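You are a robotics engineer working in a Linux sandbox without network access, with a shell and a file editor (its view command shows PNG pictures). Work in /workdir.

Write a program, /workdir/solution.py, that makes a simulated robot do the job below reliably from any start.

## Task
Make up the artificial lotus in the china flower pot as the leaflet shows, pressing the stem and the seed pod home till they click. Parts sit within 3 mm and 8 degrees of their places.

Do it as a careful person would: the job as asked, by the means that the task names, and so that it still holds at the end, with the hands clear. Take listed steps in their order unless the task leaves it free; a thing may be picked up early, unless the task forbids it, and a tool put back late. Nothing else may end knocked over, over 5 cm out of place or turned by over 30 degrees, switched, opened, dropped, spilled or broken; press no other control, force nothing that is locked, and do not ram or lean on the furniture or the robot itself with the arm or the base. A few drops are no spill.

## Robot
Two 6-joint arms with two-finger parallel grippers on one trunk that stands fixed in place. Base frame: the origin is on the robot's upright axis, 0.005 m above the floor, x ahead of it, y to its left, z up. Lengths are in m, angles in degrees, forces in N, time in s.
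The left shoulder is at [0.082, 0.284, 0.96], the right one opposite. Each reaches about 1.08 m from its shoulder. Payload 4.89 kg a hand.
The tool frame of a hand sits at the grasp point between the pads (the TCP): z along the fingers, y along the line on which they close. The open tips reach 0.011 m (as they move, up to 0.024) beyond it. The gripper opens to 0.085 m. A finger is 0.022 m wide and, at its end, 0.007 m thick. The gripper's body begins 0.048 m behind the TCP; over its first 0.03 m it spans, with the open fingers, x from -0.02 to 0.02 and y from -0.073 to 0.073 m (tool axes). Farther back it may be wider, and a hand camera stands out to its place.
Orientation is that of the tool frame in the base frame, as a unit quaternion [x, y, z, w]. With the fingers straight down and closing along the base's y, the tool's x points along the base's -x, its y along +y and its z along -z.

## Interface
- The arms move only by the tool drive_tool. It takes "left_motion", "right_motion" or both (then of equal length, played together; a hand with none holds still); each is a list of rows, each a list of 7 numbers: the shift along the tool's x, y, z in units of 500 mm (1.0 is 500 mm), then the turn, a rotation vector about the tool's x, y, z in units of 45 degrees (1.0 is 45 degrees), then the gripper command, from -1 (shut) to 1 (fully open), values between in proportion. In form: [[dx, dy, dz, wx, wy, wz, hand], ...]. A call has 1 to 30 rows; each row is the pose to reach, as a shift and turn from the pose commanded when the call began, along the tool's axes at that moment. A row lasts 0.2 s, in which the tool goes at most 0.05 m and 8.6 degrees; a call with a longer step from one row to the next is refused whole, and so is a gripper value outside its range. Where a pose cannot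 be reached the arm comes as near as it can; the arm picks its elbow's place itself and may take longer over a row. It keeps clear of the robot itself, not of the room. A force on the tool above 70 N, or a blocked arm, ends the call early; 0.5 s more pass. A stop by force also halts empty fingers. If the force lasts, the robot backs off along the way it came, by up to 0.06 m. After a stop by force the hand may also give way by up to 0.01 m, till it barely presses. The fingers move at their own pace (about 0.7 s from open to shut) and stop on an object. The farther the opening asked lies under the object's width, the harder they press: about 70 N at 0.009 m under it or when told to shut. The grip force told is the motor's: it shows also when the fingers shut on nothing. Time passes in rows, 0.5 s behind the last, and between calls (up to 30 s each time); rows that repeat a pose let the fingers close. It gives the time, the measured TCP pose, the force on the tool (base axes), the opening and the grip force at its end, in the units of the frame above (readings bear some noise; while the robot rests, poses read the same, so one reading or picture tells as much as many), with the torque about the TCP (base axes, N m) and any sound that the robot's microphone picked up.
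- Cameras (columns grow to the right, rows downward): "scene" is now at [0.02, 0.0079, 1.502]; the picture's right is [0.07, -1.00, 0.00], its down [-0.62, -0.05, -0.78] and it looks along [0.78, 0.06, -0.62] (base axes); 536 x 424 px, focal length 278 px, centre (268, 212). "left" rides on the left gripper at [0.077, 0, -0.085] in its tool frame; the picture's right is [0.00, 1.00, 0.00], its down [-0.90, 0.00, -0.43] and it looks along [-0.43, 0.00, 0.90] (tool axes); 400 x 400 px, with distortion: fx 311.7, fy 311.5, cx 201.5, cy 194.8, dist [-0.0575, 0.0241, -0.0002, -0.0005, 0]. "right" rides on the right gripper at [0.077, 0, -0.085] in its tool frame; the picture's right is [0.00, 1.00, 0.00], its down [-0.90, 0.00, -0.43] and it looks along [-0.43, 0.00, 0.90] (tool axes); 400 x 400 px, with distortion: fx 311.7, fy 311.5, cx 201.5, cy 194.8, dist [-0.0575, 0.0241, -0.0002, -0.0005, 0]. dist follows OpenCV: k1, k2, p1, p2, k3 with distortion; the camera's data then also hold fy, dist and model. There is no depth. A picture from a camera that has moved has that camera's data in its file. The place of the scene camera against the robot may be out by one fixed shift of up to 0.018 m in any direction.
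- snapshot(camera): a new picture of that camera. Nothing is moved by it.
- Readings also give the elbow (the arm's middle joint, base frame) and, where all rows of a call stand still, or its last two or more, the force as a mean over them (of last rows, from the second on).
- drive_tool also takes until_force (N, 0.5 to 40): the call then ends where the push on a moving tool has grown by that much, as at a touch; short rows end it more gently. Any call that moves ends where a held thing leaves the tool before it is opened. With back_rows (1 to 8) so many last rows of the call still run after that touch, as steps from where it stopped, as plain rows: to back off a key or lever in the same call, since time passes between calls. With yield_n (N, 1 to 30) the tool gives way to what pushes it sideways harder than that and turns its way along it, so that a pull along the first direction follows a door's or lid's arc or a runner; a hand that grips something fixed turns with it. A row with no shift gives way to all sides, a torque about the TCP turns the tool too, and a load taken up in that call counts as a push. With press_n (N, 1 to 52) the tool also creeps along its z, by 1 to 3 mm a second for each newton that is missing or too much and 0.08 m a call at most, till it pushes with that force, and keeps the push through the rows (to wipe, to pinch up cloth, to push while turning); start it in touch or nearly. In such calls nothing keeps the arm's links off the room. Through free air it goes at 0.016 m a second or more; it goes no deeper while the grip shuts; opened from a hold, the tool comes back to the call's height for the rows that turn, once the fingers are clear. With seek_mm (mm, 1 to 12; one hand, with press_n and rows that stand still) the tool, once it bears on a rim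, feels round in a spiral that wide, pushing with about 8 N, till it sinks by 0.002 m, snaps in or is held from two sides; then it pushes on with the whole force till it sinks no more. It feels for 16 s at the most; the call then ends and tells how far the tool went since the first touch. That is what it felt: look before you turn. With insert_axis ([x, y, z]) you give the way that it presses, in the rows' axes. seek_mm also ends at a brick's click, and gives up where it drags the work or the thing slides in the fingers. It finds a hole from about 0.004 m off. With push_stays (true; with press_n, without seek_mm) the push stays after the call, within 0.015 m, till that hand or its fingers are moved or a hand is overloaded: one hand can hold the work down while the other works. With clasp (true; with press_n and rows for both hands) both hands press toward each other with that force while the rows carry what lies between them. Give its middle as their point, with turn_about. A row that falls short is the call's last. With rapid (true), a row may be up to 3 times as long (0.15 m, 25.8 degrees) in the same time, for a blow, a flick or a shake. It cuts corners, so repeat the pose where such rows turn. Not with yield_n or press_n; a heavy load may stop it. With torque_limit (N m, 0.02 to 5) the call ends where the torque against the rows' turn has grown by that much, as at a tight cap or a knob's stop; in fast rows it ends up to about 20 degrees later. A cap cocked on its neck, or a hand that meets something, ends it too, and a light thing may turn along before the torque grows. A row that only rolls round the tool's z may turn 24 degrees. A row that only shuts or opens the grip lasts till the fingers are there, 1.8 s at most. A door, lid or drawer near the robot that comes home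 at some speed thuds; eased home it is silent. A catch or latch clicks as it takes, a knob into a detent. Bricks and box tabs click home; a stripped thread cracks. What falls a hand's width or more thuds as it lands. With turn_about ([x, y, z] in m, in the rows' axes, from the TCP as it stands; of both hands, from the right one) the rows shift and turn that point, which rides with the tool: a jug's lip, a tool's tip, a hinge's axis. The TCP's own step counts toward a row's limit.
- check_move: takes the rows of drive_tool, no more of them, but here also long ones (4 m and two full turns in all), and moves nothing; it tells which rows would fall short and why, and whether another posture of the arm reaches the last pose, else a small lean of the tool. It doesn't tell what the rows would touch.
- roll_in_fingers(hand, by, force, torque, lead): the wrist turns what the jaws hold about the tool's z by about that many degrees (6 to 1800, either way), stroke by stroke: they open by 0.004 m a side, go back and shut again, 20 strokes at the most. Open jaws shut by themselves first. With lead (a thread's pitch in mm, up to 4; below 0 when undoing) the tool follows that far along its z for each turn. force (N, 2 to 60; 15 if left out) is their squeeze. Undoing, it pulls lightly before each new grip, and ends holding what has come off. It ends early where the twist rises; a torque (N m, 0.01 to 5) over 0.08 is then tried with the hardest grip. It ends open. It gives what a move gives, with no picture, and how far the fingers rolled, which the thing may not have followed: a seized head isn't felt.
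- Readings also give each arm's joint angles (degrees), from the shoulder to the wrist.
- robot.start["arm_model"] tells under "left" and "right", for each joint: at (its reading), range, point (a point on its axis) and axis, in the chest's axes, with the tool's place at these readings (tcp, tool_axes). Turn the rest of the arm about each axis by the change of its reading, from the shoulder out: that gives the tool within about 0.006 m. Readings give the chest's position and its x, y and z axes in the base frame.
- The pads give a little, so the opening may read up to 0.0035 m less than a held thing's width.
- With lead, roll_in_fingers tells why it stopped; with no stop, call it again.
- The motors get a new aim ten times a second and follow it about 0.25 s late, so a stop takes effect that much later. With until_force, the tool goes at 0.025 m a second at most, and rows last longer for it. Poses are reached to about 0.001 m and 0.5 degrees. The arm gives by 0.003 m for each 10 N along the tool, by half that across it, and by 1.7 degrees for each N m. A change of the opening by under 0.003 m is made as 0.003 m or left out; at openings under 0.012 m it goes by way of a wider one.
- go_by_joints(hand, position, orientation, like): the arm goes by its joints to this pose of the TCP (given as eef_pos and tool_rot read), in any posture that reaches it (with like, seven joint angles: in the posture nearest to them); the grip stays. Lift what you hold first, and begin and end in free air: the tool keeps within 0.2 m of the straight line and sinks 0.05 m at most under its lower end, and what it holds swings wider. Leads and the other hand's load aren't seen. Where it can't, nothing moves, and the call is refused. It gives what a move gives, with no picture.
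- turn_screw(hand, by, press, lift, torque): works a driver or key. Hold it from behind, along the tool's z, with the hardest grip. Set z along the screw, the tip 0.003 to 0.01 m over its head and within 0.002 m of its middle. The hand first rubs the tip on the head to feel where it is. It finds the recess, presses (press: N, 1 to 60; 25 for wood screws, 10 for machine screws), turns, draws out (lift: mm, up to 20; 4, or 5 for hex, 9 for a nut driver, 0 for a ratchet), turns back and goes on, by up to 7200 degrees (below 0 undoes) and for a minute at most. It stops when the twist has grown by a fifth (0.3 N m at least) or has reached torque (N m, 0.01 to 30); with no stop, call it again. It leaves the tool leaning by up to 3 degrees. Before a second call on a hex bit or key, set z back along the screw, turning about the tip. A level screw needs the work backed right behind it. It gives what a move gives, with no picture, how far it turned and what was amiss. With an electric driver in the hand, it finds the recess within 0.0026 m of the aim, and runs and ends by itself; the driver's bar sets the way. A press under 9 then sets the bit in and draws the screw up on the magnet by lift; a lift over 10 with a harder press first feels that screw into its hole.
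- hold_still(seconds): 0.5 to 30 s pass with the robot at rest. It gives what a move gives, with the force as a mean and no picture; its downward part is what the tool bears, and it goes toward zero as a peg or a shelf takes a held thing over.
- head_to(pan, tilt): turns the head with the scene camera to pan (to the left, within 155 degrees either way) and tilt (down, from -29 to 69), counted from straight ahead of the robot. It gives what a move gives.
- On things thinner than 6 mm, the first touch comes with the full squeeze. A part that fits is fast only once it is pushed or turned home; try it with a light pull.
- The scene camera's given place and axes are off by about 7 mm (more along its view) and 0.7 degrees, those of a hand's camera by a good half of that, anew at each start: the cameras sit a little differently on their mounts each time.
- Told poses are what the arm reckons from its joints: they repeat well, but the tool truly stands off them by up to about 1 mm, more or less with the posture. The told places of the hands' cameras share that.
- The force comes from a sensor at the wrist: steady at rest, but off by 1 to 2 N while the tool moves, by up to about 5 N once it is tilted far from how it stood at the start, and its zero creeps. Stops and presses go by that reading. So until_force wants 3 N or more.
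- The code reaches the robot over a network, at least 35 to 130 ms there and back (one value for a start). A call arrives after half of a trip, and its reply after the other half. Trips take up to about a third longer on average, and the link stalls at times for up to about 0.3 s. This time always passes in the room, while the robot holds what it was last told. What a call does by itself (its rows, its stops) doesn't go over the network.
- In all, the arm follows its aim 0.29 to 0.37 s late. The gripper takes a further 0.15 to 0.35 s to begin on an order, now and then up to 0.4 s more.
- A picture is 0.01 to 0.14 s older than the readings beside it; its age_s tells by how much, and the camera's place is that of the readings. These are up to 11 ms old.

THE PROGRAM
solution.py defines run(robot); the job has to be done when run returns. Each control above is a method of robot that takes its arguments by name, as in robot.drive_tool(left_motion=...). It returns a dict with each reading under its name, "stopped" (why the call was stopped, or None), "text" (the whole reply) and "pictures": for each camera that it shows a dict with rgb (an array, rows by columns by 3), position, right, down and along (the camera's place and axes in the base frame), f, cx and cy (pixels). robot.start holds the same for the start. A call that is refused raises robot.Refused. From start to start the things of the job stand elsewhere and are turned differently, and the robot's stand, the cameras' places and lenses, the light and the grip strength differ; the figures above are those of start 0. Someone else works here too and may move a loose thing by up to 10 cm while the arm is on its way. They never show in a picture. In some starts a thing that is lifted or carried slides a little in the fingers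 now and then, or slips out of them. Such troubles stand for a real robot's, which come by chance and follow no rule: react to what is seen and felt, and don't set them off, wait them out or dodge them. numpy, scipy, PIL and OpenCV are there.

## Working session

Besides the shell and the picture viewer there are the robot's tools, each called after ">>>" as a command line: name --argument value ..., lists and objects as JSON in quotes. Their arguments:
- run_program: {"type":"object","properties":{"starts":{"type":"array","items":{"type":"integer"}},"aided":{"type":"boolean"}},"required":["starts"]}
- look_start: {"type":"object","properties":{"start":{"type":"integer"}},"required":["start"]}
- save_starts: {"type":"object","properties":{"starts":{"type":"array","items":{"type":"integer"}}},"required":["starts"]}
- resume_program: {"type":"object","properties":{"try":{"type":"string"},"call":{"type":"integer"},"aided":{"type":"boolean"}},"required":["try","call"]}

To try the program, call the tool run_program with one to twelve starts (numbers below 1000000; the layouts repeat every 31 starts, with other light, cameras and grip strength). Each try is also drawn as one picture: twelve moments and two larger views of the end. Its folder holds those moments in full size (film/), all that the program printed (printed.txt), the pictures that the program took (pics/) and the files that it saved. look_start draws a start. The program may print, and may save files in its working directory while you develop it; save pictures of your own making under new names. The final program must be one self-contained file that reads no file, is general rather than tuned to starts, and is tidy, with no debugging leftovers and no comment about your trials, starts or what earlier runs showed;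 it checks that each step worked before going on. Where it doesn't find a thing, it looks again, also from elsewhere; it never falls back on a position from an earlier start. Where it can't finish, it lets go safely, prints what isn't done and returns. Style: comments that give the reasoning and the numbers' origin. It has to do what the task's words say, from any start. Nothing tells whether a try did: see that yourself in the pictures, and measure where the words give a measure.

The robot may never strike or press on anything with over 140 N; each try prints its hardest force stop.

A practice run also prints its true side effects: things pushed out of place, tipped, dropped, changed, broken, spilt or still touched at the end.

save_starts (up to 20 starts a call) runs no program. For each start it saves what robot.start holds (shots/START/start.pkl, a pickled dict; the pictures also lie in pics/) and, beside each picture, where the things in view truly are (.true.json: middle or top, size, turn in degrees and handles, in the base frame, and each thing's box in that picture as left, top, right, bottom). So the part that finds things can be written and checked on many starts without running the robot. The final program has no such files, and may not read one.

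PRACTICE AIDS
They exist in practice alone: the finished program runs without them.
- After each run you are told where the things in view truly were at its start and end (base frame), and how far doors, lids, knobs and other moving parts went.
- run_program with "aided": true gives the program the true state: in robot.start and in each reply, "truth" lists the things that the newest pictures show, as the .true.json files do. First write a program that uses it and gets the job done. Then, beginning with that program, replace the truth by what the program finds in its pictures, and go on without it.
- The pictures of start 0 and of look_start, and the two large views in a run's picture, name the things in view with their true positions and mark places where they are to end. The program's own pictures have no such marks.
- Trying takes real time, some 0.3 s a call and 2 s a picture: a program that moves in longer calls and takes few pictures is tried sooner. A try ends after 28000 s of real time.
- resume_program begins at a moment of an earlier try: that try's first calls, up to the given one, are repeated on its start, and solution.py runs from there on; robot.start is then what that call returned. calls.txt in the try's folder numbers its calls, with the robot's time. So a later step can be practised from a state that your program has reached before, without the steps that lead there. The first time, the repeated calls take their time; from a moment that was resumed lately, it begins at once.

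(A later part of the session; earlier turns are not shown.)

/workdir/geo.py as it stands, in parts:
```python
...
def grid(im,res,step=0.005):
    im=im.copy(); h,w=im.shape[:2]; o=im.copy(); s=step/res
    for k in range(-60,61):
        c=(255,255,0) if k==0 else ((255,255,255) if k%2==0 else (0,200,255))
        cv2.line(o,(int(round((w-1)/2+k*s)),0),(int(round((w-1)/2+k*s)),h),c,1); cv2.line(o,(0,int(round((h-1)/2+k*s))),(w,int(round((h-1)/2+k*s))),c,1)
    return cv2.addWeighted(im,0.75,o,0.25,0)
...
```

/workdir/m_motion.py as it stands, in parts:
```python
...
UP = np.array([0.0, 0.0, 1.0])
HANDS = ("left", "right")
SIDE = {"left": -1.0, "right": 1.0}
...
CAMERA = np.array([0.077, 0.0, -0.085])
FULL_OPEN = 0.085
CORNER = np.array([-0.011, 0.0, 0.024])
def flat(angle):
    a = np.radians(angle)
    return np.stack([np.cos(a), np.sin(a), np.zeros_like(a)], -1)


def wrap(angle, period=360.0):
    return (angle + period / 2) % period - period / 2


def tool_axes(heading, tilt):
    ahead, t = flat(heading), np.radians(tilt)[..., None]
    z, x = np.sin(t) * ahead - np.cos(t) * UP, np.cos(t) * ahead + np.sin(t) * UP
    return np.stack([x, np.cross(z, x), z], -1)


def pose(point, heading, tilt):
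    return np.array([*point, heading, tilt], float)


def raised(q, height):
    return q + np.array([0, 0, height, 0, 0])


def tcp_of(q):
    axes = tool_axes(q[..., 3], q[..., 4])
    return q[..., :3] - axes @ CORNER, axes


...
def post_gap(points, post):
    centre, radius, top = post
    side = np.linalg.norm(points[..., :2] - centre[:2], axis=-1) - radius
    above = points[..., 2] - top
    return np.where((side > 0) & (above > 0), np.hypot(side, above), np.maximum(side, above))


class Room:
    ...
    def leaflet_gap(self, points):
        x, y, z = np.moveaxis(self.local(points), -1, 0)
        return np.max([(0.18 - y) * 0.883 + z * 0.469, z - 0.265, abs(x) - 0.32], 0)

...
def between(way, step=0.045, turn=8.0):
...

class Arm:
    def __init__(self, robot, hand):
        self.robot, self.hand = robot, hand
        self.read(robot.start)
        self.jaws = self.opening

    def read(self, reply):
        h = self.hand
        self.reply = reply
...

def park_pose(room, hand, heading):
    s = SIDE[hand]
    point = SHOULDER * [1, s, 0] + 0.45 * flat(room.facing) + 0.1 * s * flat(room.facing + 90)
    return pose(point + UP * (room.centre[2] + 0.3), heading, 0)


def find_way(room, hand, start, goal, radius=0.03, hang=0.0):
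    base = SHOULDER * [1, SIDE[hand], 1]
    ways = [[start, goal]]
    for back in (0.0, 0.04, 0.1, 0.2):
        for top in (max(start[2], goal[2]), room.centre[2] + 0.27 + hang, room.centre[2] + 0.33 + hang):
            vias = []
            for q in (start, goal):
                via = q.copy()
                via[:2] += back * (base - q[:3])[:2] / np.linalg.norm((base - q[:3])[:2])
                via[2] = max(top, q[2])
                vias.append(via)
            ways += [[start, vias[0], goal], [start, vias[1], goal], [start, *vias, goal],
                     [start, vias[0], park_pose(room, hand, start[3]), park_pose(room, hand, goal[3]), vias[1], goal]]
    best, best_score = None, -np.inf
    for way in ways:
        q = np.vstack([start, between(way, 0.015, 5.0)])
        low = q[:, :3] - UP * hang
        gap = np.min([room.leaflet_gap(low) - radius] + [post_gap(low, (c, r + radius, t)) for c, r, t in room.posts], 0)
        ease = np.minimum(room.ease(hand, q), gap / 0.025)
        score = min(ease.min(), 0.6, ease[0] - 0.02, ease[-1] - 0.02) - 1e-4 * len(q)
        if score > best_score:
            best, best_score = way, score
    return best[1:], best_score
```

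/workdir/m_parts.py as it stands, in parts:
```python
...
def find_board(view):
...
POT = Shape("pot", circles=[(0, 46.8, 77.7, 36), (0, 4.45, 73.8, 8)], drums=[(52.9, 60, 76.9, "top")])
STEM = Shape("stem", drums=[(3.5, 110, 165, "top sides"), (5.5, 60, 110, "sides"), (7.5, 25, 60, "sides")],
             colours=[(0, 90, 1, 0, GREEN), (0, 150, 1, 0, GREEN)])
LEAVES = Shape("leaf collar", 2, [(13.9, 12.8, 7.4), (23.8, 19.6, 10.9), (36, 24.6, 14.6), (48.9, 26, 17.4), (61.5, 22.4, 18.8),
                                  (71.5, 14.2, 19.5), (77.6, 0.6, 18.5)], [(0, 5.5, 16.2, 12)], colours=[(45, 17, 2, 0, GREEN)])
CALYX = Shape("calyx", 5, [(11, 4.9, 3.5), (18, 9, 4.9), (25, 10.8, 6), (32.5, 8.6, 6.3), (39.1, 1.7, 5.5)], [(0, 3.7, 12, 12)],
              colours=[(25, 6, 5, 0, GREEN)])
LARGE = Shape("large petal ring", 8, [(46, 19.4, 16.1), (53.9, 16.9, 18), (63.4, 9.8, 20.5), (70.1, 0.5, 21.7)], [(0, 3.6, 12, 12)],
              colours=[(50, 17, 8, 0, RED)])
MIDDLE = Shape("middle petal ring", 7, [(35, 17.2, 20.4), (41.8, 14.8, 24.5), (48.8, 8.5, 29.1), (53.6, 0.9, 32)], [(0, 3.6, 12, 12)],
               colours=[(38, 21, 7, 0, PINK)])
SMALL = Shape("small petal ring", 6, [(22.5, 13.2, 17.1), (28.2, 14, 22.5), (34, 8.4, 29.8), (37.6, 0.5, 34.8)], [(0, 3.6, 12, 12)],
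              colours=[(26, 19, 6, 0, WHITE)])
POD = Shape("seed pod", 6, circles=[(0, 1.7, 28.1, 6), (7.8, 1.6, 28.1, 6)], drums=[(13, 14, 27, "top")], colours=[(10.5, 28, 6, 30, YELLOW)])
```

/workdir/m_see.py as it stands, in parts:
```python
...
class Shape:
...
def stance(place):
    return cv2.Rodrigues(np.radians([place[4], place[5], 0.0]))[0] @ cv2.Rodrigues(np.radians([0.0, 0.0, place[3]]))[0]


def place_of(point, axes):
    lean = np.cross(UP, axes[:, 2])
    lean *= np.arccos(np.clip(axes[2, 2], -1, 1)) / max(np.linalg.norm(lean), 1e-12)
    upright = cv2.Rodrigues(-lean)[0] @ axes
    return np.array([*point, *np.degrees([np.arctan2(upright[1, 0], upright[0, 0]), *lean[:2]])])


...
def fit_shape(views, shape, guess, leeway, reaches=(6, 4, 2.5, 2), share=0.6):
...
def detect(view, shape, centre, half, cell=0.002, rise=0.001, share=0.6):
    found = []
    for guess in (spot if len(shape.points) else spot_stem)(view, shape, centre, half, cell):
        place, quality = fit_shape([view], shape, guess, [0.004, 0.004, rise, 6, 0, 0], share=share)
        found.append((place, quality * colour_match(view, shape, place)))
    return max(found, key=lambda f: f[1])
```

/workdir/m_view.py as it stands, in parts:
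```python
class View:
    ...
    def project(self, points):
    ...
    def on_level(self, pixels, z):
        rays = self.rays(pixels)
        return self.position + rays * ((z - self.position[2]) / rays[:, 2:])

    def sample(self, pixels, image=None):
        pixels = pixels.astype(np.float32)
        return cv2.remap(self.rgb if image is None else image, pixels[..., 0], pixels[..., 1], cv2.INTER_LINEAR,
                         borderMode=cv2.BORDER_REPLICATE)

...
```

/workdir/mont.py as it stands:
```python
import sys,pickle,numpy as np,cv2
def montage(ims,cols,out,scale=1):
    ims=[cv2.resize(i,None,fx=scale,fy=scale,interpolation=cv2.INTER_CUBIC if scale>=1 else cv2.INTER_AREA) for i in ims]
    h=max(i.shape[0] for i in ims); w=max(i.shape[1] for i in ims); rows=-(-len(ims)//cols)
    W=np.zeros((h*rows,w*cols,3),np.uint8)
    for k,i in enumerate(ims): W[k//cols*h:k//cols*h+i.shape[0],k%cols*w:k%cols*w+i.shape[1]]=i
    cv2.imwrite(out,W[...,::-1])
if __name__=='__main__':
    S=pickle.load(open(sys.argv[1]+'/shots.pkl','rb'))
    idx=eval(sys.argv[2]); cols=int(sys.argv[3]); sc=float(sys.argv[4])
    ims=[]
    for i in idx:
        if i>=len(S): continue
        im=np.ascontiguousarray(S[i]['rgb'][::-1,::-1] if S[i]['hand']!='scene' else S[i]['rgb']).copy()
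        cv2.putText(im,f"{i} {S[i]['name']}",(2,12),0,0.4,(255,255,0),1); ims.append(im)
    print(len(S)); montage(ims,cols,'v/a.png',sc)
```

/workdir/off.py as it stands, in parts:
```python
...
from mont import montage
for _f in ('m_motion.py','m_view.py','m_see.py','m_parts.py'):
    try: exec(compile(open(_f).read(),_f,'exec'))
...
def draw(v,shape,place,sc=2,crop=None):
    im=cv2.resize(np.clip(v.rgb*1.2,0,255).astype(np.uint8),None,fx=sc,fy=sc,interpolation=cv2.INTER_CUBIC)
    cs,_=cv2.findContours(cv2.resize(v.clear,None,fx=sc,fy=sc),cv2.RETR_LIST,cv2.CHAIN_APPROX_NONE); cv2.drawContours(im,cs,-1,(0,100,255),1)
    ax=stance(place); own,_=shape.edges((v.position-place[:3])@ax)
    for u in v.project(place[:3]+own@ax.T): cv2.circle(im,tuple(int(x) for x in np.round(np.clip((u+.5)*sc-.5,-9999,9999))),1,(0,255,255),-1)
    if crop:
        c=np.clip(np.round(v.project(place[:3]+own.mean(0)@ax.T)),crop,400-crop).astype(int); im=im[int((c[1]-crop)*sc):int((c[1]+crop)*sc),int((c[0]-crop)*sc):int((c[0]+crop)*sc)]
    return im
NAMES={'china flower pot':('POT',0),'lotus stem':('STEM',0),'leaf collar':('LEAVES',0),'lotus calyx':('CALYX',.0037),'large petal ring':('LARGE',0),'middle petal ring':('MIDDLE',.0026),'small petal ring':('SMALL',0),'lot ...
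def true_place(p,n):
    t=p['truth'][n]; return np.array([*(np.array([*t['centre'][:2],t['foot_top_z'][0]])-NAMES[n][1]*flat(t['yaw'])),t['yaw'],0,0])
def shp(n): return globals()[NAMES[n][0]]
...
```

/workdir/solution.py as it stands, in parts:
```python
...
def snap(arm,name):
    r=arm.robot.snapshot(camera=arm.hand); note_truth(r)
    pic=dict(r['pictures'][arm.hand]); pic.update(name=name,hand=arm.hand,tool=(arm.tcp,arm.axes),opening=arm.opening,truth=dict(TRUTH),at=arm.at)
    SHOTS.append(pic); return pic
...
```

```bash
cd /workdir && python3 - <<'EOF'
s=open('m_motion.py').read()
a=s.index("class Arm:"); b=s.index("def park_pose")
s=s[:a]+s[b:]
a=s.index("    best, best_score = None, -np.inf")
s=s[:a]+'''
    def cost(way):
        q = between(way, 0.015, 5.0)
        low = q[:, :3] - UP * hang
        gap = np.min([room.leaflet_gap(low) - radius] + [post_gap(low, (c, r + radius, t)) for c, r, t in room.posts], 0)
        return np.sum(np.maximum(0.6 - np.minimum(room.ease(hand, q), gap / 0.025), 0) ** 3) + 1e-3 * len(q)

    return min(ways, key=cost)[1:]
'''
open('m_motion.py','w').write(s)
EOF
cat > m_arm.py <<'EOF'


class Trouble(Exception):
    pass


class Arm:
    def __init__(self, robot, hand):
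        self.robot, self.hand = robot, hand
        self.mount, self.cast = np.zeros(6), np.zeros(2)
        self.clicks = 0
        self.read(robot.start)
        self.jaws = FULL_OPEN

    def read(self, reply):
        h = self.hand
        self.tcp = np.array(reply[h + "_eef_pos"])
        self.axes = Rotation.from_quat(reply[h + "_tool_rot"]).as_matrix()
        self.force = np.array(reply[h + "_contact_force"])
        self.opening, self.squeeze = reply[h + "_opening"], reply[h + "_gripper_force"]
        self.clicks += any(line.startswith("heard") and ("snap" in line or "click" in line) for line in reply["text"].split("\n"))
        joints = reply[h + "_joint angles"]
        rough = SIDE[h] * (180 + joints[0] - joints[6])
        heading = rough + wrap(np.degrees(np.arctan2(self.axes[1, 1], self.axes[0, 1])) + 90 - rough)
        tilt = np.degrees(np.arctan2(self.axes[2, 0], -self.axes[2, 2]))
        self.at = pose(self.tcp + self.axes @ CORNER, heading, tilt)
        return reply["stopped"]

    def drive(self, rows, **options):
        grip = np.full(len(rows), np.clip(2 * self.jaws / FULL_OPEN - 1, -1, 1))
        return self.read(self.robot.drive_tool(**{self.hand + "_motion": np.c_[rows, grip].tolist()}, **options))

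    def play(self, poses, **options):
        while len(poses):
            count = min(30, max(1, int(np.sum(np.cumsum(abs(poses[:, 3] - self.at[3]) > 160) == 0))))
            tcp, axes = tcp_of(poses[:count])
            shift = (tcp - self.tcp) @ self.axes / 0.5
            turn = Rotation.from_matrix(self.axes.T @ axes).as_rotvec(degrees=True) / 45
            stopped = self.drive(np.c_[shift, turn], **options)
            if stopped:
                return stopped
            poses = poses[count:]
        return None

    def move(self, *way, step=0.045):
        stopped = self.play(np.vstack([between([self.at, *way], step), way[-1]]))
        if stopped:
            raise Trouble(stopped)

    def settle(self, q):
        for _ in range(3):
            if np.linalg.norm(self.at[:2] - q[:2]) < 0.0002 and abs(self.at[2] - q[2]) < 0.0005:
                break
            self.move(q, step=0.01)

    def feel_down(self, q, near=0.002):
        for _ in range(8):
            before = self.at[2]
            if not self.play(between([self.at, raised(q, -0.005)], 0.0015), until_force=4):
                return False
            if self.at[2] < q[2] + near or before - self.at[2] < 0.0005:
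                break
        return True

    def set_jaws(self, opening):
        self.jaws = opening
        self.drive(np.zeros((3, 6)))

    def look(self):
        picture = self.robot.snapshot(camera=self.hand)["pictures"][self.hand]
        return View(picture, self.mount, self.cast, (self.tcp, self.axes, self.opening))
EOF
cat >> m_parts.py <<'EOF'

GRAVEL, RIM, TIP, SHOULDER_LEDGE = 0.0743, 0.0777, 0.217, 0.16


class Part:
    def __init__(self, shape, size, seat, turn, width, grip, tilts, clicks=False, stand=0.0):
        self.shape, self.name, (self.radius, self.height) = shape, shape.name, size
        self.seat, self.turn, self.width, self.grip, self.tilts, self.clicks, self.stand = seat, turn, width, grip, tilts, clicks, stand

    def grip_pose(self, point, heading, tilt):
        t = np.radians(tilt)
        ahead = 0.011 * np.cos(t) - 0.015 * np.sin(t) if self.clicks else 0.0005
        return pose(point[:3] + UP * self.grip - ahead * flat(heading), heading, tilt)


PARTS = [
    Part(STEM, (0.008, 0.167), 0.05, 0, 0.007, 0.113, (10, 18, 26, 34, 42), clicks=True, stand=0.005),
    Part(LEAVES, (0.078, 0.02), 0.11, 0, 0.0215, 0.008, (38, 44)),
    Part(CALYX, (0.04, 0.012), 0.16, 0, 0.017, 0.005, (38, 30, 45, 22)),
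    Part(LARGE, (0.07, 0.022), 0.172, 25, 0.016, 0.006, (38, 30, 45, 22)),
    Part(MIDDLE, (0.054, 0.032), 0.184, 50, 0.016, 0.0075, (38, 30, 45, 22)),
    Part(SMALL, (0.038, 0.035), 0.196, 75, 0.016, 0.0095, (38, 30, 45, 22)),
    Part(POD, (0.013, 0.028), 0.208, 0, 0.026, 0.016, (20, 12, 28, 36, 44), clicks=True),
]
EOF
cat > m_job.py <<'EOF'


SURE = 0.5
SPIRAL = [np.zeros(3)] + [0.0009 * flat(a) for a in np.arange(0, 360, 60.0)] + [0.0018 * flat(a) for a in np.arange(20, 360, 40.0)]


def upright(point, turn=0.0):
    return np.array([*point[:3], turn, 0.0, 0.0])


def shifted(q, shift):
    return q + np.append(shift, [0, 0])


class Hold:
    def __init__(self, arm, part, place):
        self.arm, self.part = arm, part
        self.note(place)

    def note(self, place):
        self.point, self.axes = (place[:3] - self.arm.tcp) @ self.arm.axes, self.arm.axes.T @ stance(place)

    @property
    def place(self):
        return place_of(self.arm.tcp + self.arm.axes @ self.point, self.arm.axes @ self.axes)

    def pose_for(self, point, turn, heading):
        tilt = np.degrees(np.arctan2(self.axes[0, 2], -self.axes[2, 2]))
        if self.part.shape.fold > 1:
            heading += wrap(turn - place_of(point, tool_axes(heading, tilt) @ self.axes)[3], self.part.shape.period)
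        return pose(point + tool_axes(heading, tilt) @ (CORNER - self.point), heading, tilt)

    def firm(self):
        return self.arm.squeeze > 4 and abs(self.arm.opening - self.part.width + 0.001) < 0.0028

    def measure(self, tag):
        view = self.arm.look()
        place, quality = fit_shape([view], self.part.shape, self.place, [0.001, 0.001, 0.0005, 2, 0.5, 0.5], (4, 2.5, 2), share=0.25)
        D('held ' + tag, self.part, place, quality, was=self.place)  #D
        return place, quality


class Job:
    def __init__(self, robot):
        self.robot = robot
        self.arms = [Arm(robot, hand) for hand in HANDS]
        self.room = self.axis = self.turn = self.hold = self.working = None
        self.places, self.fitted = {}, []

    def flower_top(self):
        return max([RIM] + [part.seat + part.height for part in self.fitted])

    def set_posts(self, without=None):
        posts = [(place[:3], part.radius, place[2] + part.height) for part, place in self.places.items() if part is not without]
        posts += [(self.axis, part.radius, self.axis[2] + part.seat + part.height) for part in self.fitted]
        self.room.posts = posts + [(self.axis, 0.054, self.axis[2] + RIM)]

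    def go(self, arm, q):
        if self.working not in (None, arm):
            self.park(self.working)
        self.working = arm
        part = self.hold and self.hold.part
        self.set_posts(part)
        load = dict(radius=max(part.radius + 0.01, 0.03), hang=part.grip) if part else dict(radius=arm.jaws / 2 + 0.015)
        arm.move(*find_way(self.room, arm.hand, arm.at, q, **load), step=0.03 if part else 0.045)

    def park(self, arm):
        self.working = None
        self.go(arm, park_pose(self.room, arm.hand, self.room.facing + 70 * SIDE[arm.hand]))
        self.working = None

    def aim(self, arm, target, distance, turn=50, tilt=38, ahead=0.0):
        self.set_posts()
        turns, tilts = (grid.ravel() for grid in np.meshgrid(np.arange(-20, 200, 5.0), np.arange(0, 66, 5.0)))
        headings = self.room.facing + SIDE[arm.hand] * turns
        sight = CORNER - CAMERA
        points = target + tool_axes(headings, tilts) @ (sight * (1 - distance / np.linalg.norm(sight)) - [ahead, 0, 0])
        poses = np.c_[points, headings, tilts]
        ease = self.room.ease(arm.hand, poses)
        best = np.argmax(1000 * np.minimum(ease, 0.3) - 0.3 * abs(turns - turn) - abs(tilts - tilt))
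        return poses[best] if ease[best] > 0 else None

    def view_from(self, arm, q):
        arm.jaws = FULL_OPEN
        self.go(arm, q)
        return arm.look()

    def scan(self, near, arms=None):
        for turn, rows in ((50, [-0.03]), (110, [-0.15, 0.08]), (10, [-0.03])):
            targets = [self.room.centre + x * flat(self.room.facing - 90) + y * flat(self.room.facing)
                       for x in (-0.36, -0.2, 0.0, 0.2, 0.36) for y in rows]
            for target in sorted(targets, key=lambda t: np.linalg.norm(t - near[:3])):
                for arm in sorted(arms or self.arms, key=lambda a: SIDE[a.hand] * target[1]):
                    q = self.aim(arm, target, 0.42, turn, ahead=0.06)
                    if q is not None:
                        yield self.view_from(arm, q)
                        break

    def find_room(self):
        picture = self.robot.start["pictures"]["scene"]
        for pan in (None, 0, -30, 30):
            if pan is not None:
                self.robot.head_to(pan=pan, tilt=42)
                picture = self.robot.snapshot(camera="scene")["pictures"]["scene"]
            score, facing, centre = find_board(View(picture))
            if score > 0.42:
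                self.room, self.axis, self.turn = Room(centre, facing), centre.copy(), facing - 90
                return
        raise Trouble("the work board is not in sight")

    def find_pot(self, arm):
        for view in self.scan(self.axis, [arm]):
            place, merit = max((detect(view, POT, self.axis + UP * z, 0.3, rise=0.01) for z in np.arange(-0.045, 0.05, 0.015)), key=lambda f: f[1])
            D('pot', None, place, merit)  #D
            if merit > 0.6:
                self.axis, self.room.centre[2] = place[:3], place[2]
                rim = view.project(self.axis + UP * RIM + 0.05 * flat(np.arange(0, 360, 5.0)))
                arm.cast = arm.cast + np.median(view.sample(rim[None], view.tone)[0], 0)[:2]
                return
        raise Trouble("the pot is not in sight")

    def calibrate(self, arm):
        for _ in range(3):
            self.find_pot(arm)
            if PARTS[0] not in self.places:
                self.find(PARTS[0])
            gravel, side = self.axis + UP * GRAVEL, SIDE[arm.hand] * flat(self.room.facing - 90)
            poses = [self.aim(arm, gravel, *look) for look in (
                (0.2, 40, 38, 0.03), (0.18, 20, 60, 0.03), (0.18, 30, 10, 0.03), (0.18, 100, 15, 0.03), (0.18, 90, 55, 0.03), (0.3, 50, 45, 0.1))]
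            poses += [self.aim(arm, gravel + k * side, 0.26, 0, 45, 0.07) for k in (-0.09, 0.09)]
            views = [self.view_from(arm, q) for q in poses if q is not None]
            gravel, misfit, counts = calibrate(views, gravel)
            place, quality = fit_shape(views, POT, upright(gravel - UP * GRAVEL), [0.005, 0.005, 0, 0, 0, 0], (10, 6, 4, 2.5, 2))
            D('cal', None, place, quality, misfit=misfit, counts=counts, mount=arm.mount * [1000, 1000, 1000, 57.3, 57.3, 57.3])  #D
            if misfit < 1.5 and sum(c > 8 for c in counts) >= max(len(views) - 1, 4):
                self.axis, self.room.centre[2] = place[:3], place[2]
                return
            arm.mount[:] = 0
        raise Trouble(f"the {arm.hand} camera could not be calibrated")

    def find(self, part):
        last = self.places.get(part, self.axis)
        for view in self.scan(last):
            seen = []
            for other in PARTS[len(self.fitted):]:
                if other is part or other not in self.places:
                    place, merit = detect(view, other.shape, view.on_level([view.middle], self.axis[2] + other.stand)[0], 0.34)
                    if merit > SURE:
                        D('found', other, place, merit)  #D
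                        self.places[other] = place
                        seen.append(other)
            if part in seen:
                return
        raise Trouble(f"the {part.name} is not in sight")

    def door(self, part, grip):
        out = (grip[:3] - self.axis) * [1, 1, 0]
        need = max([0.054] + [p.radius for p in self.fitted]) + max(part.radius, 0.04) + 0.012 - np.linalg.norm(out)
        return shifted(grip, out / np.linalg.norm(out) * max(need, 0) + UP * (part.height - part.grip + 0.035))

    def hover(self, q, hang=0.01):
        return pose([*q[:2], self.axis[2] + self.flower_top() + 0.018 + hang], *q[3:])

    def plan(self, part):
        self.set_posts(part)
        place, period = self.places[part], part.shape.period
        least = wrap(self.turn + part.turn - place[3], period)
        swings = [0, -20, 20, -40, 40] if part.shape.fold == 1 else [s for s in (least, least - period, least + period) if abs(s) < 100]
        options = []
        for arm in self.arms:
            choices = [(turn, tilt, swing) for turn in np.arange(-60, 200, 5.0) for tilt in part.tilts for swing in swings]
            poses = []
            for turn, tilt, swing in choices:
                heading = self.room.facing + SIDE[arm.hand] * turn
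                grip, seated = part.grip_pose(place, heading, tilt), part.grip_pose(self.axis + UP * part.seat, heading + swing, tilt)
                poses += [grip, seated, self.door(part, grip), self.hover(seated, part.grip)]
            ease = self.room.ease(arm.hand, np.array(poses)).reshape(-1, 4).min(1)
            for k, (turn, tilt, swing) in enumerate(choices):
                cost = -300 * min(ease[k], 0.5) + 0.2 * abs(turn - 55) + abs(tilt - part.tilts[0]) + 0.4 * abs(swing) + 30 * SIDE[arm.hand] * place[1]
                if part.shape is LEAVES:
                    cost += abs(wrap(poses[4 * k][3] - place[3], 180))
                options.append((cost, ease[k], arm, poses[4 * k], poses[4 * k + 1]))
        _, ease, arm, grip, seated = min(options, key=lambda option: option[0])
        D('plan ' + part.name, hand=arm.hand, ease=ease, turn=SIDE[arm.hand] * (grip[3] - self.room.facing), tilt=grip[4], swing=seated[3] - grip[3])  #D
        if ease < -0.15:
            raise Trouble(f"the {part.name} is out of reach")
        return arm, grip, seated

    def survey(self, arm, hover, target):
        arm.jaws = 0.03
        views = []
        for side in (-1, 1):
            sight = tool_axes(*hover[3:]) @ np.array([-0.25, 0.4 * side, 0.98])
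            eye = hover[:3] + tool_axes(*hover[3:]) @ (CAMERA - CORNER)
            shift = target - sight * (target[2] - eye[2]) / sight[2] - eye
            q = next((shifted(hover, k * shift) for k in (1, 0.7, 0.4) if self.room.ease(arm.hand, shifted(hover, k * shift))[0] > 0), None)
            if q is not None:
                self.go(arm, q)
                views.append(arm.look())
        return views + [self.view_from(arm, hover)]

    def landmark(self):
        if len(self.fitted) < 2:
            return POT, upright(self.axis)
        top = self.fitted[-1]
        return top.shape, upright(self.axis + UP * top.seat, self.turn + top.turn)

    def find_flower(self):
        shape, expected = self.landmark()
        for view in self.scan(self.axis):
            place, merit = detect(view, shape, expected[:3], 0.2)
            if merit > SURE:
                self.axis[:2] = place[:2]
                self.turn += wrap(place[3] - expected[3], shape.period) * (shape.fold > 1)
                return

    def locate_axis(self, arm, hover):
        views = self.survey(arm, hover, self.axis + UP * (TIP - 0.01 if self.fitted else GRAVEL))
        shape, expected = self.landmark()
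        place, quality = fit_shape(views, shape, expected, [0.003, 0.003, 0.001, 4, 0, 0])
        D('axis by ' + shape.name, None, upright([*place[:2], self.axis[2] + place[2] - expected[2]]), quality)  #D
        if quality < 0.4:
            self.find_flower()
            raise Trouble("the pot has been moved")
        self.axis[:2] = place[:2]
        if self.fitted:
            low = max([185] + [1000 * part.seat + 13 for part in self.fitted])
            place, quality = fit_shape(views, Shape("tip", drums=[(3.5, low, 215, "top sides")]), upright(self.axis), [0.001, 0.001, 0.001, 0, 0, 0], (4, 2.5, 2))
            D('axis by tip', None, place, quality)  #D
            if quality > SURE:
                self.axis[:2] = place[:2]

    def pick(self, arm, part, grip):
        door, known = self.door(part, grip), self.places[part]
        centre = np.array([*known[:2], self.axis[2] + part.stand])
        views = self.survey(arm, door, centre + UP * 0.14) if part.shape is STEM else [self.view_from(arm, door)]
        place, merit = max((detect(view, part.shape, centre, 0.12, 0.0015) for view in views), key=lambda f: f[1])
        D('hover', part, place, merit)  #D
        if merit < SURE:
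            self.find(part)
            raise Trouble(f"the {part.name} has been moved")
        place, quality = fit_shape(views, part.shape, upright([*place[:2], centre[2]], place[3]), [0.003, 0.003, 0.0005, 4, 0, 0])
        D('hover fit', part, place, quality)  #D
        self.places[part] = place
        if np.linalg.norm(place[:2] - known[:2]) > 0.02 or (part.shape.fold > 1 and abs(wrap(place[3] - known[3], part.shape.period)) > 8):
            raise Trouble(f"the {part.name} has been moved")
        arm.jaws = part.width + (0.016 if part.clicks else 0.005)
        grip = part.grip_pose(place, *grip[3:])
        if part.shape is not STEM:
            arm.move(raised(grip, 0.03), raised(grip, 0.018), step=0.006)
            place, quality = fit_shape([arm.look()], part.shape, place, [0.002, 0.002, 0.0005, 3, 0, 0], share=0.25)
            D('close', part, place, quality)  #D
            if quality < SURE:
                arm.move(door)
                raise Trouble(f"the {part.name} has been moved")
            grip = part.grip_pose(place, *grip[3:])
        arm.move(raised(grip, 0.009), step=0.012)
        arm.settle(raised(grip, 0.009))
        if part.shape in (LARGE, MIDDLE, SMALL, CALYX):
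            touched = arm.feel_down(raised(grip, 0.001))
            D('touch', touched=touched, z=(arm.at[2] - place[2]) * 1000, f=arm.force, off=(arm.at - grip)[:2] * 1000)  #D
            if part.shape is SMALL:
                arm.set_jaws(part.width + 0.0015)
                touched = arm.feel_down(raised(grip, -0.001))
                D('touch', touched=touched, z=(arm.at[2] - place[2]) * 1000, f=arm.force, off=(arm.at - grip)[:2] * 1000, o=arm.opening * 1000)  #D
        else:
            arm.feel_down(raised(grip, 0.005))
        arm.set_jaws(0 if part.shape is STEM else part.width - (0.008 if part.clicks else 0.005))
        self.hold = Hold(arm, part, place)
        D('grip', part, place, 0, o=arm.opening * 1000, sq=arm.squeeze, f=arm.force)  #D
        if not self.hold.firm():
            self.hold = None
            arm.set_jaws(part.width + 0.006)
            arm.move(raised(arm.at, 0.02), door)
            raise Trouble(f"the jaws missed the {part.name}")
        self.hold.point[1] = 0
        arm.move(raised(arm.at, 0.03 if part.shape is STEM else 0.015), door, step=0.008)

    def fit(self, part):
        if part not in self.places:
            self.find(part)
        arm, grip, seated = self.plan(part)
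        self.locate_axis(arm, self.hover(seated, part.grip))
        self.pick(arm, part, grip)
        hold = self.hold
        place, quality = hold.measure('lift')
        if quality > SURE and part.shape is not STEM:
            hold.note(place)
        seated = hold.pose_for(self.axis + UP * part.seat, self.turn + part.turn, seated[3])
        self.go(arm, self.hover(seated, part.grip))
        place, quality = hold.measure('over')
        clicks = arm.clicks
        for ledge in [GRAVEL] if part.shape is STEM else [TIP] + [SHOULDER_LEDGE] * (part.seat < SHOULDER_LEDGE - 0.001):
            q = raised(seated, ledge + 0.003 - part.seat)
            if ledge == SHOULDER_LEDGE:
                arm.feel_down(raised(q, 0.005))
            arm.settle(q)
        zero = arm.force
        for shift in SPIRAL:
            touched = arm.feel_down(shifted(seated, shift), 0.003)
            height = arm.at[2] - seated[2]
            D('down', touched=touched, h=height * 1000, f=arm.force - zero)  #D
            if height < 0.0035:
                break
            arm.move(raised(arm.at, 0.003))
            arm.settle(shifted(seated, shift + UP * (height + 0.003)))
        if part.clicks:
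            while arm.clicks == clicks and (arm.force - zero)[2] < 56 and arm.at[2] > seated[2] - 0.005:
                arm.move(shifted(arm.at, (arm.force - zero) * [0.0002, 0.0002, 0] - UP * 0.0035), step=0.001)
            D('pressed', clicks=arm.clicks - clicks, h=(arm.at[2] - seated[2]) * 1000, f=arm.force - zero)  #D
            for _ in range(5):
                if (arm.force - zero)[2] > 4:
                    arm.move(shifted(arm.at, (arm.force - zero) * [0.0002, 0.0002, 0.00045]), step=0.004)
        arm.set_jaws(part.width + (0.012 if part.shape is STEM else 0.004))
        self.hold = None
        self.fitted.append(part)
        del self.places[part]
        arm.move(self.hover(arm.at), step=0.012)
        views = self.survey(arm, self.hover(seated), self.axis + UP * (TIP - 0.01))
        place, quality = fit_shape(views, part.shape, upright(self.axis + UP * part.seat, self.turn + part.turn), [0.002, 0.002, 0.002, 5, 0, 0])
        D('CHECK', part, place, quality, turn=place[3] - self.turn - part.turn, dz=(place[2] - self.axis[2] - part.seat) * 1000)  #D

    def work(self):
        self.find_room()
        for arm in self.arms:
            self.park(arm)
        for arm in self.arms:
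            self.calibrate(arm)
        for part in PARTS:
            for _ in range(3):
                try:
                    self.fit(part)
                    break
                except Trouble as trouble:
                    print('TROUBLE', trouble)
                    if self.hold:
                        self.hold.measure('trouble')  #D
                        return
            else:
                return
        self.park(self.working)


def run(robot):
    robot = spy(robot)  #D
    Job(robot).work()
EOF
cat > devlog.py <<'EOF'


import pickle, traceback
SHOTS = []; TRUTH = {}; NOTE = []
TN = {None: ('china flower pot', 0), 'stem': ('lotus stem', 0), 'calyx': ('lotus calyx', .0037), 'middle petal ring': ('middle petal ring', .0026), 'seed pod': ('lotus seed pod', 0)}
def note_truth(r):
    t = r.get('truth')
    if t:
        if isinstance(t, dict): t = t.get('things', t)
        for x in t: TRUTH[x['name']] = dict(x, n=len(SHOTS))
class spy:
    def __init__(s, robot):
        s.r = robot; s.start = s.last = robot.start; note_truth(robot.start); s.n = 0; globals()['SPY'] = s
    def __getattr__(s, name):
        def call(**kw):
            s.n += 1
            r = getattr(s.r, name)(**kw)
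            if name == 'snapshot':
                h = kw['camera']; note_truth(r); pic = dict(r['pictures'][h]); pic.update(name=traceback.extract_stack()[-3].name + '/' + traceback.extract_stack()[-4].name, hand=h, truth=dict(TRUTH), call=s.n)
                if h != 'scene':
                    pic.update(tool=(np.array(s.last[h + '_eef_pos']), Rotation.from_quat(s.last[h + '_tool_rot']).as_matrix()), opening=s.last[h + '_opening'], mount=ARMS[h].mount.copy(), cast=ARMS[h].cast.copy())
                SHOTS.append(pic)
            else:
                s.last = r
                for l in r['text'].split('\n'):
                    if l.startswith('heard') and 'snap' not in l: print('  !!', s.n, l); NOTE.append(l)
                if r['stopped'] and 'force on the tool changed' not in r['stopped']: print('  !!', s.n, r['stopped']); NOTE.append(r['stopped'][-70:])
            return r
        return call
ARMS = {}
_init = Arm.__init__
def _init2(s, robot, hand): _init(s, robot, hand); ARMS[hand] = s
Arm.__init__ = _init2
_t = Trouble.__init__
def _t2(s, *a): _t(s, *a); NOTE.append(str(a[0])[:70])
Trouble.__init__ = _t2
def fmt(v):
    if isinstance(v, (float, np.floating)): return f'{v:.2f}'
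    if isinstance(v, np.ndarray): return '[' + ' '.join(f'{x:.1f}' for x in v) + ']'
    return str(v)
def err(part, place):
    n, off = TN.get(part and part.name, (part and part.name, 0)); t = TRUTH.get(n)
    if not t: return fmt(place * [1000, 1000, 1000, 1, 1, 1])
    p = np.array([*t['centre'][:2], t['foot_top_z'][0]]) - off * flat(t['yaw'])
    return fmt(np.r_[(place[:3] - p) * 1000, wrap(place[3] - t['yaw'], part.shape.period) if part and part.shape.fold > 1 else 0, place[4:]]) + f" t{t['tilt']}" + ('(old)' if t['n'] < len(SHOTS) - 3 else '')
def D(msg, part=None, place=None, q=None, was=None, **kw):
    print(f'{SPY.n}/{len(SHOTS)}', msg, (part.name[:6] if part else ''), '' if place is None else err(part, place) + f' q{q:.2f}', '' if was is None else 'was ' + err(part, was), *[f'{k}={fmt(v)}' for k, v in kw.items()])
_run = run
def run(robot):
    try: _run(robot)
    finally:
        pickle.dump(SHOTS, open('shots.pkl', 'wb'))
        print('\n' * 40 + ' ' * 1500); print('NOTES', NOTE)
EOF
cat > build.sh <<'EOF'
#!/bin/bash
cd /workdir
M="m_motion.py m_view.py m_see.py m_parts.py m_arm.py m_job.py"
if [ "$1" = final ]; then cat $M | grep -v '#D$' > solution.py; else cat $M devlog.py $2 > solution.py; fi
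python3 -c "import solution" && wc -l solution.py
EOF
chmod +x build.sh; ./build.sh; sed -i "s/'m_parts.py')/'m_parts.py','m_arm.py','m_job.py')/" off.py
```

```text
985 solution.py
```

>>> run_program --starts '[2]' --aided true

```text
start 2: the program ran to its end; ended at 559 s after 386 calls; force stops 0; side effects: none; picture: runs/011_start2/film.png
truly, at the start (base frame, m): china flower pot middle [0.762, -0.185, 0.773], turned -103.0 degrees; leaf collar middle [0.767, 0.091, 0.745], turned -95.0 degrees; lotus calyx middle [0.888, -0.104, 0.741], turned -103.0 degrees; large petal ring middle [0.742, -0.534, 0.747], turned -10.0 degrees; middle petal ring middle [0.676, -0.322, 0.752], turned -103.0 degrees; small petal ring middle [0.846, -0.316, 0.753], turned -103.0 degrees; lotus stem middle [0.898, 0.011, 0.824], turned -103.0 degrees; lotus seed pod middle [0.732, -0.045, 0.749], turned -103.0 degrees
truly, at the end (base frame, m): china flower pot middle [0.762, -0.187, 0.773], turned -102.0 degrees; leaf collar middle [0.763, -0.187, 0.855], turned -102.0 degrees; large petal ring middle [0.763, -0.186, 0.918], turned 15.0 degrees; middle petal ring middle [0.762, -0.189, 0.935], turned -102.0 degrees; small petal ring middle [0.763, -0.187, 0.948], turned -86.0 degrees; lotus seed pod middle [0.762, -0.187, 0.958], turned -105.0 degrees
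89 down    touched=True h=4.03 f=[-0.3 1.3 0.8]
285/89 down    touched=True h=4.22 f=[-0.8 1.1 0.8]
291/89 down    touched=True h=4.23 f=[-1.0 0.9 0.6]
297/89 down    touched=True h=3.93 f=[0.2 1.1 1.1]
302/89 down    touched=True h=3.93 f=[0.5 0.9 0.9]
306/89 down    touched=True h=4.13 f=[0.6 1.1 0.5]
312/89 down    touched=True h=4.13 f=[-0.1 1.2 0.6]
318/89 down    touched=True h=4.03 f=[-1.3 0.1 0.6]
323/89 down    touched=True h=4.23 f=[-1.5 0.1 0.5]
329/89 down    touched=True h=3.83 f=[-0.6 -1.2 1.0]
335/89 down    touched=True h=4.13 f=[0.7 -1.4 0.8]
341/89 down    touched=True h=4.04 f=[1.3 -0.2 1.0]
347/89 down    touched=True h=4.13 f=[1.0 0.7 0.2]
353/89 down    touched=True h=4.33 f=[0.0 0.8 1.0]
357/89 down    touched=True h=4.43 f=[0.1 1.5 1.1]
363/89 down    touched=True h=4.14 f=[-1.0 0.0 1.2]
375/89 pressed    clicks=1 h=2.09 f=[0.0 1.5 35.8]
385/92 CHECK seed p [1.0 1.3 -0.2 0.6 0.0 0.0] t0 q0.53  turn=-2.94 dz=1.07








































                                                                                                                                                                                                                                                                                                                                                                                                                                                                                                                                                                                                                                                                                                                                                                                                                                                                                                                                                                                                                                                                                                                                                                                                                                                                                                                                                                                                                                                                  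                                                                                          
NOTES []
```

```bash
cd /workdir && grep -v '^\s*$' runs/011_start2/printed.txt | grep -v "h=[34]\." | cut -c1-150
```

```text
4/1 pot  [2.8 1.7 -0.0 0.0 0.0 0.0] t0 q0.76 
7/2 found stem [-4.9 -3.4 -0.0 0.0 0.0 0.0] t0 q0.64 
7/2 found leaf c [0.3 -1.9 -1.3 0.5 0.0 0.0] t0 q0.95 
7/2 found calyx [-3.8 2.2 -0.8 0.5 0.0 0.0] t0 q0.99 
7/2 found middle [1.5 7.2 -1.4 0.5 0.0 0.0] t0 q0.80 
7/2 found small  [-3.8 8.0 -0.8 0.7 0.0 0.0] t0 q0.67 
7/2 found seed p [0.8 0.4 -0.0 1.9 0.0 0.0] t0 q0.94 
24/10 cal  [1.1 1.3 0.7 0.0 0.0 0.0] t0 q0.80  misfit=0.47 counts=[18, 18, 18, 18, 18, 18, 11, 18] mount=[0.8 -1.7 -0.0 -0.3 0.1 -0.1]
27/11 pot  [2.4 4.7 -11.7 0.0 0.0 0.0] t0 q0.97 
43/19 cal  [0.5 0.4 -0.3 0.0 0.0 0.0] t0 q0.95  misfit=0.47 counts=[18, 18, 18, 18, 18, 18, 11, 18] mount=[-0.5 0.8 -11.4 -0.0 0.5 -0.1]
43/19 plan stem    hand=left ease=0.56 turn=55.00 tilt=18.00 swing=0.00
50/22 axis by pot  [1.0 1.6 1.3 0.0 0.0 0.0] t0 q0.79 
56/25 hover stem [-0.8 -0.2 -0.3 0.0 0.0 0.0] t0 q0.89 
56/25 hover fit stem [0.1 0.7 0.1 0.0 0.0 0.0] t0 q0.75 
62/25 grip stem [0.1 0.7 0.1 0.0 0.0 0.0] t0 q0.00  o=6.90 sq=72.60 f=[-0.1 0.7 1.0]
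64/26 held lift stem [-0.6 1.7 0.1 0.0 -0.1 0.1] t0 q0.81 was [-0.4 1.3 0.1 0.0 0.0 0.0] t0
66/27 held over stem [0.2 1.7 -0.1 0.0 -0.1 0.1] t0 q0.32 was [0.3 1.2 -0.1 0.0 0.0 -0.1] t0
70/27 down    touched=True h=0.50 f=[-1.1 -0.4 0.6]
70/27 pressed    clicks=1 h=0.50 f=[-1.1 -0.4 0.6]
78/30 CHECK stem [1.2 1.3 1.3 0.0 0.0 0.0] t0 q0.44  turn=-0.00 dz=1.60
78/30 plan leaf collar    hand=left ease=0.24 turn=80.00 tilt=38.00 swing=-7.05
84/33 axis by pot  [1.2 1.3 1.0 0.0 0.0 0.0] t0 q0.70 
84/33 axis by tip  [0.4 0.9 0.4 0.0 0.0 0.0] t0 q0.60 
86/34 hover leaf c [1.3 1.1 0.5 0.5 0.0 0.0] t0 q0.88 
86/34 hover fit leaf c [1.2 1.0 0.2 0.5 0.0 0.0] t0 q0.90 
88/35 close leaf c [0.9 0.8 0.4 0.6 0.0 0.0] t0 q0.86 
94/35 grip leaf c [0.9 0.8 0.4 0.6 0.0 0.0] t0 q0.00  o=20.10 sq=20.10 f=[0.0 0.9 0.5]
96/36 held lift leaf c [-0.0 0.6 0.5 0.4 0.4 0.4] t1 q0.97 was [0.1 0.8 0.7 0.1 0.1 0.5] t1
98/37 held over leaf c [-0.2 1.3 0.8 0.6 0.2 -0.1] t0 q0.79 was [0.1 0.6 0.8 -0.1 0.2 -0.1] t0
108/37 down    touched=True h=0.76 f=[0.1 -0.6 0.7]
116/40 CHECK leaf c [1.0 1.2 1.1 -0.0 0.0 0.0] t0 q0.73  turn=-0.52 dz=1.31
116/40 plan calyx    hand=left ease=0.49 turn=55.00 tilt=38.00 swing=0.98
122/43 axis by leaf collar  [0.9 1.4 0.5 0.0 0.0 0.0] t0 q0.69 
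122/43 axis by tip  [0.8 1.4 1.2 0.0 0.0 0.0] t0 q0.82 
124/44 hover calyx [0.6 1.6 1.6 0.7 0.0 0.0] t0 q0.96 
124/44 hover fit calyx [0.6 1.6 0.6 0.7 0.0 0.0] t0 q0.89 
126/45 close calyx [0.7 1.5 0.7 0.6 0.0 0.0] t0 q0.98 
131/45 touch    touched=True z=4.73 f=[-0.4 0.4 1.9] off=[-0.0 -0.4]
132/45 grip calyx [0.7 1.5 0.7 0.6 0.0 0.0] t0 q0.00  o=15.80 sq=28.60 f=[0.0 0.4 0.6]
134/46 held lift calyx [0.1 0.6 0.6 0.8 -0.1 -0.1] t0 q0.65 was [-0.4 0.5 0.8 0.6 -0.0 0.0] t0
136/47 held over calyx [0.5 1.1 0.5 -0.5 -0.0 -0.2] t0 q0.66 was [0.5 1.0 0.5 0.4 0.1 0.0] t0
141/47 down    touched=True h=0.68 f=[0.5 0.3 -0.3]
149/50 CHECK calyx [0.7 0.7 0.6 0.1 0.0 0.0] t0 q0.72  turn=-0.36 dz=0.90
154/52 found large  [0.5 1.7 0.5 0.4 0.0 0.0] t0 q0.54 
154/52 plan large petal ring    hand=right ease=0.81 turn=55.00 tilt=38.00 swing=23.11
160/55 axis by calyx  [-0.1 0.7 -0.5 0.0 0.0 0.0] t0 q0.73 
160/55 axis by tip  [0.4 0.5 -0.2 0.0 0.0 0.0] t0 q0.70 
162/56 hover large  [-0.0 0.8 0.3 -0.1 0.0 0.0] t0 q0.92 
162/56 hover fit large  [-0.0 0.8 0.1 -0.1 0.0 0.0] t0 q0.93 
164/57 close large  [0.1 0.5 -0.2 -0.0 0.0 0.0] t0 q0.94 
169/57 touch    touched=True z=6.24 f=[-0.6 1.7 -0.2] off=[-0.0 -0.0]
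170/57 grip large  [0.1 0.5 -0.2 -0.0 0.0 0.0] t0 q0.00  o=15.80 sq=36.50 f=[-1.0 1.6 -0.6]
172/58 held lift large  [0.7 0.6 -0.9 -0.1 -0.0 -0.4] t0 q0.78 was [0.5 0.5 -0.7 -0.0 -0.0 0.0] t0
174/59 held over large  [0.3 -0.1 -0.8 -0.8 -0.4 -1.1] t1 q0.73 was [0.6 -0.0 -0.5 -0.5 -0.4 -0.6] t1
179/59 down    touched=True h=-0.17 f=[-0.3 0.7 0.6]
187/62 CHECK large  [-0.2 0.3 -0.4 -0.3 0.0 0.0] t0 q0.91  turn=0.22 dz=-0.19
187/62 plan middle petal ring    hand=right ease=1.21 turn=55.00 tilt=38.00 swing=-0.44
193/65 axis by large petal ring  [0.8 0.5 -0.5 0.0 0.0 0.0] t0 q0.74 
193/65 axis by tip  [0.4 0.5 -0.9 0.0 0.0 0.0] t0 q0.68 
195/66 hover middle [-0.5 0.4 -0.1 0.5 0.0 0.0] t0 q1.00 
195/66 hover fit middle [-0.5 0.4 -0.1 0.5 0.0 0.0] t0 q1.00 
197/67 close middle [-0.5 0.3 -0.6 0.6 0.0 0.0] t0 q1.00 
202/67 touch    touched=True z=8.70 f=[-1.8 2.5 -0.6] off=[0.3 0.2]
203/67 grip middle [-0.5 0.3 -0.6 0.6 0.0 0.0] t0 q0.00  o=15.80 sq=37.10 f=[-1.9 2.1 -0.8]
205/68 held lift middle [0.1 0.4 -0.6 0.7 -0.1 0.1] t0 q0.79 was [0.0 0.0 -0.4 0.6 0.0 0.0] t0
207/69 held over middle [0.2 0.3 -1.2 0.1 -0.5 -0.2] t0 q0.74 was [-0.0 0.3 -1.2 0.2 -0.5 -0.2] t0
211/69 down    touched=True h=-1.09 f=[-0.1 -0.1 0.2]
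219/72 CHECK middle [-0.1 0.6 -0.9 0.2 0.0 0.0] t0 q0.88  turn=0.08 dz=-0.61
219/72 plan small petal ring    hand=right ease=0.67 turn=60.00 tilt=38.00 swing=15.83
225/75 axis by middle petal ring  [0.5 -0.1 -0.8 0.0 0.0 0.0] t0 q0.87 
225/75 axis by tip  [0.5 0.3 -1.0 0.0 0.0 0.0] t0 q0.70 
227/76 hover small  [-0.0 -0.0 -0.3 0.5 0.0 0.0] t0 q0.87 
227/76 hover fit small  [-0.0 -0.0 -0.3 0.5 0.0 0.0] t0 q0.87 
229/77 close small  [-0.1 0.0 -0.5 0.6 0.0 0.0] t0 q0.96 
234/77 touch    touched=True z=10.59 f=[-1.1 1.2 0.3] off=[0.1 -0.0]
236/77 touch    touched=True z=9.19 f=[-0.8 1.8 0.8] off=[0.3 0.1] o=16.80
237/77 grip small  [-0.1 0.0 -0.5 0.6 0.0 0.0] t0 q0.00  o=15.80 sq=38.20 f=[-0.7 1.6 0.1]
239/78 held lift small  [-0.4 -0.1 -0.2 0.3 0.7 0.5] t1 q0.76 was [-0.4 0.0 -0.1 0.6 0.7 0.4] t1
241/79 held over small  [0.3 -0.0 -1.0 0.5 0.0 -0.1] t0 q0.62 was [0.4 -0.0 -1.0 0.5 0.1 -0.1] t0
245/79 down    touched=True h=-0.66 f=[0.3 0.6 0.8]
253/82 CHECK small  [-0.4 -0.1 -0.3 -0.0 0.0 0.0] t0 q0.72  turn=0.45 dz=-0.01
253/82 plan seed pod    hand=left ease=0.53 turn=55.00 tilt=28.00 swing=-0.37
260/85 axis by small petal ring  [1.0 1.9 0.5 0.0 0.0 0.0] t0 q0.73 
260/85 axis by tip  [1.0 1.8 1.6 0.0 0.0 0.0] t0 q0.83 
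262/86 hover seed p [1.0 1.5 0.2 -0.6 0.0 0.0] t0 q0.59 
262/86 hover fit seed p [0.9 1.6 -0.1 -1.1 0.0 0.0] t0 q0.57 
264/87 close seed p [0.8 1.5 -0.2 -0.4 0.0 0.0] t0 q0.52 
270/87 grip seed p [0.8 1.5 -0.2 -0.4 0.0 0.0] t0 q0.00  o=25.70 sq=57.40 f=[-1.1 0.1 1.1]
272/88 held lift seed p [0.0 0.8 -1.2 -0.5 0.4 -0.2] t0 q0.46 was [-0.4 1.3 -1.0 -0.4 0.5 -0.2] t0
274/89 held over seed p [-1.1 3.8 3.0 0.9 0.4 0.0] t4 q0.12 was [-1.0 3.7 2.9 2.5 0.4 0.1] t4
375/89 pressed    clicks=1 h=2.09 f=[0.0 1.5 35.8]
385/92 CHECK seed p [1.0 1.3 -0.2 0.6 0.0 0.0] t0 q0.53  turn=-2.94 dz=1.07
NOTES []
```

```bash
cd /workdir && cat >> off.py <<'EOF'
def mv(p): return View(p,p['mount'],p['cast'],(*p['tool'],p['opening'])) if p['hand']!='scene' else View(p)
EOF
cat > show.py <<'EOF'
# show.py run "idx list" name crop scale cols : overlay of fit from the true place
from off import *
S=load(sys.argv[1]); n=[k for k in NAMES if sys.argv[3] in k][0]; ims=[]
for i in eval(sys.argv[2]):
    p=S[i]; v=mv(p); t=true_place(p,n); pl,q=fit_shape([v],shp(n),t,[.003,.003,.001,5,2,2],share=.25); print(i,p['name'],(pl-t)*[1000,1000,1000,1,1,1],round(q,2),p['truth'][n]['tilt'])
    ims.append(draw(v,shp(n),pl,float(sys.argv[5]),int(sys.argv[4]))[::-1,::-1])
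montage(ims,int(sys.argv[6]),'v/a.png')
EOF
python3 show.py 011_start2 "[85,86,87,88]" pod 55 3 4; cp v/a.png v/b.png;  python3 show.py 011_start2 "[25,26,27,28]" stem 110 1.5 4; python3 -c "
import cv2,numpy as np
cv2.imwrite('v/a.png',np.vstack([cv2.imread('v/b.png'),cv2.imread('v/a.png')]))"
```

```text
85 view_from/pick [ 1.22  1.31  0.44 -1.11 -0.24 -0.64] 0.59 0
86 pick/fit [ 1.37  1.32 -0.37  0.59 -0.52 -1.21] 0.57 0
87 measure/fit [ 0.3  -0.6  -1.04 -0.45 -2.27 -0.59] 0.56 0
88 measure/fit [ 0.97  0.98 -0.83 -0.61 -1.57 -0.67] 0.52 4
25 measure/fit [-0.75  1.91 -0.08  0.   -0.04  0.17] 0.74 0
26 measure/fit [ 3.78 -2.13  0.28 -0.   -1.33 -1.17] 0.46 0
27 survey/fit [-2.06  2.8   0.03 -0.02  0.51  1.1 ] 0.41 0
28 survey/fit [-4.18 -1.96 -0.16 -0.03 -0.97  1.56] 0.55 0
```

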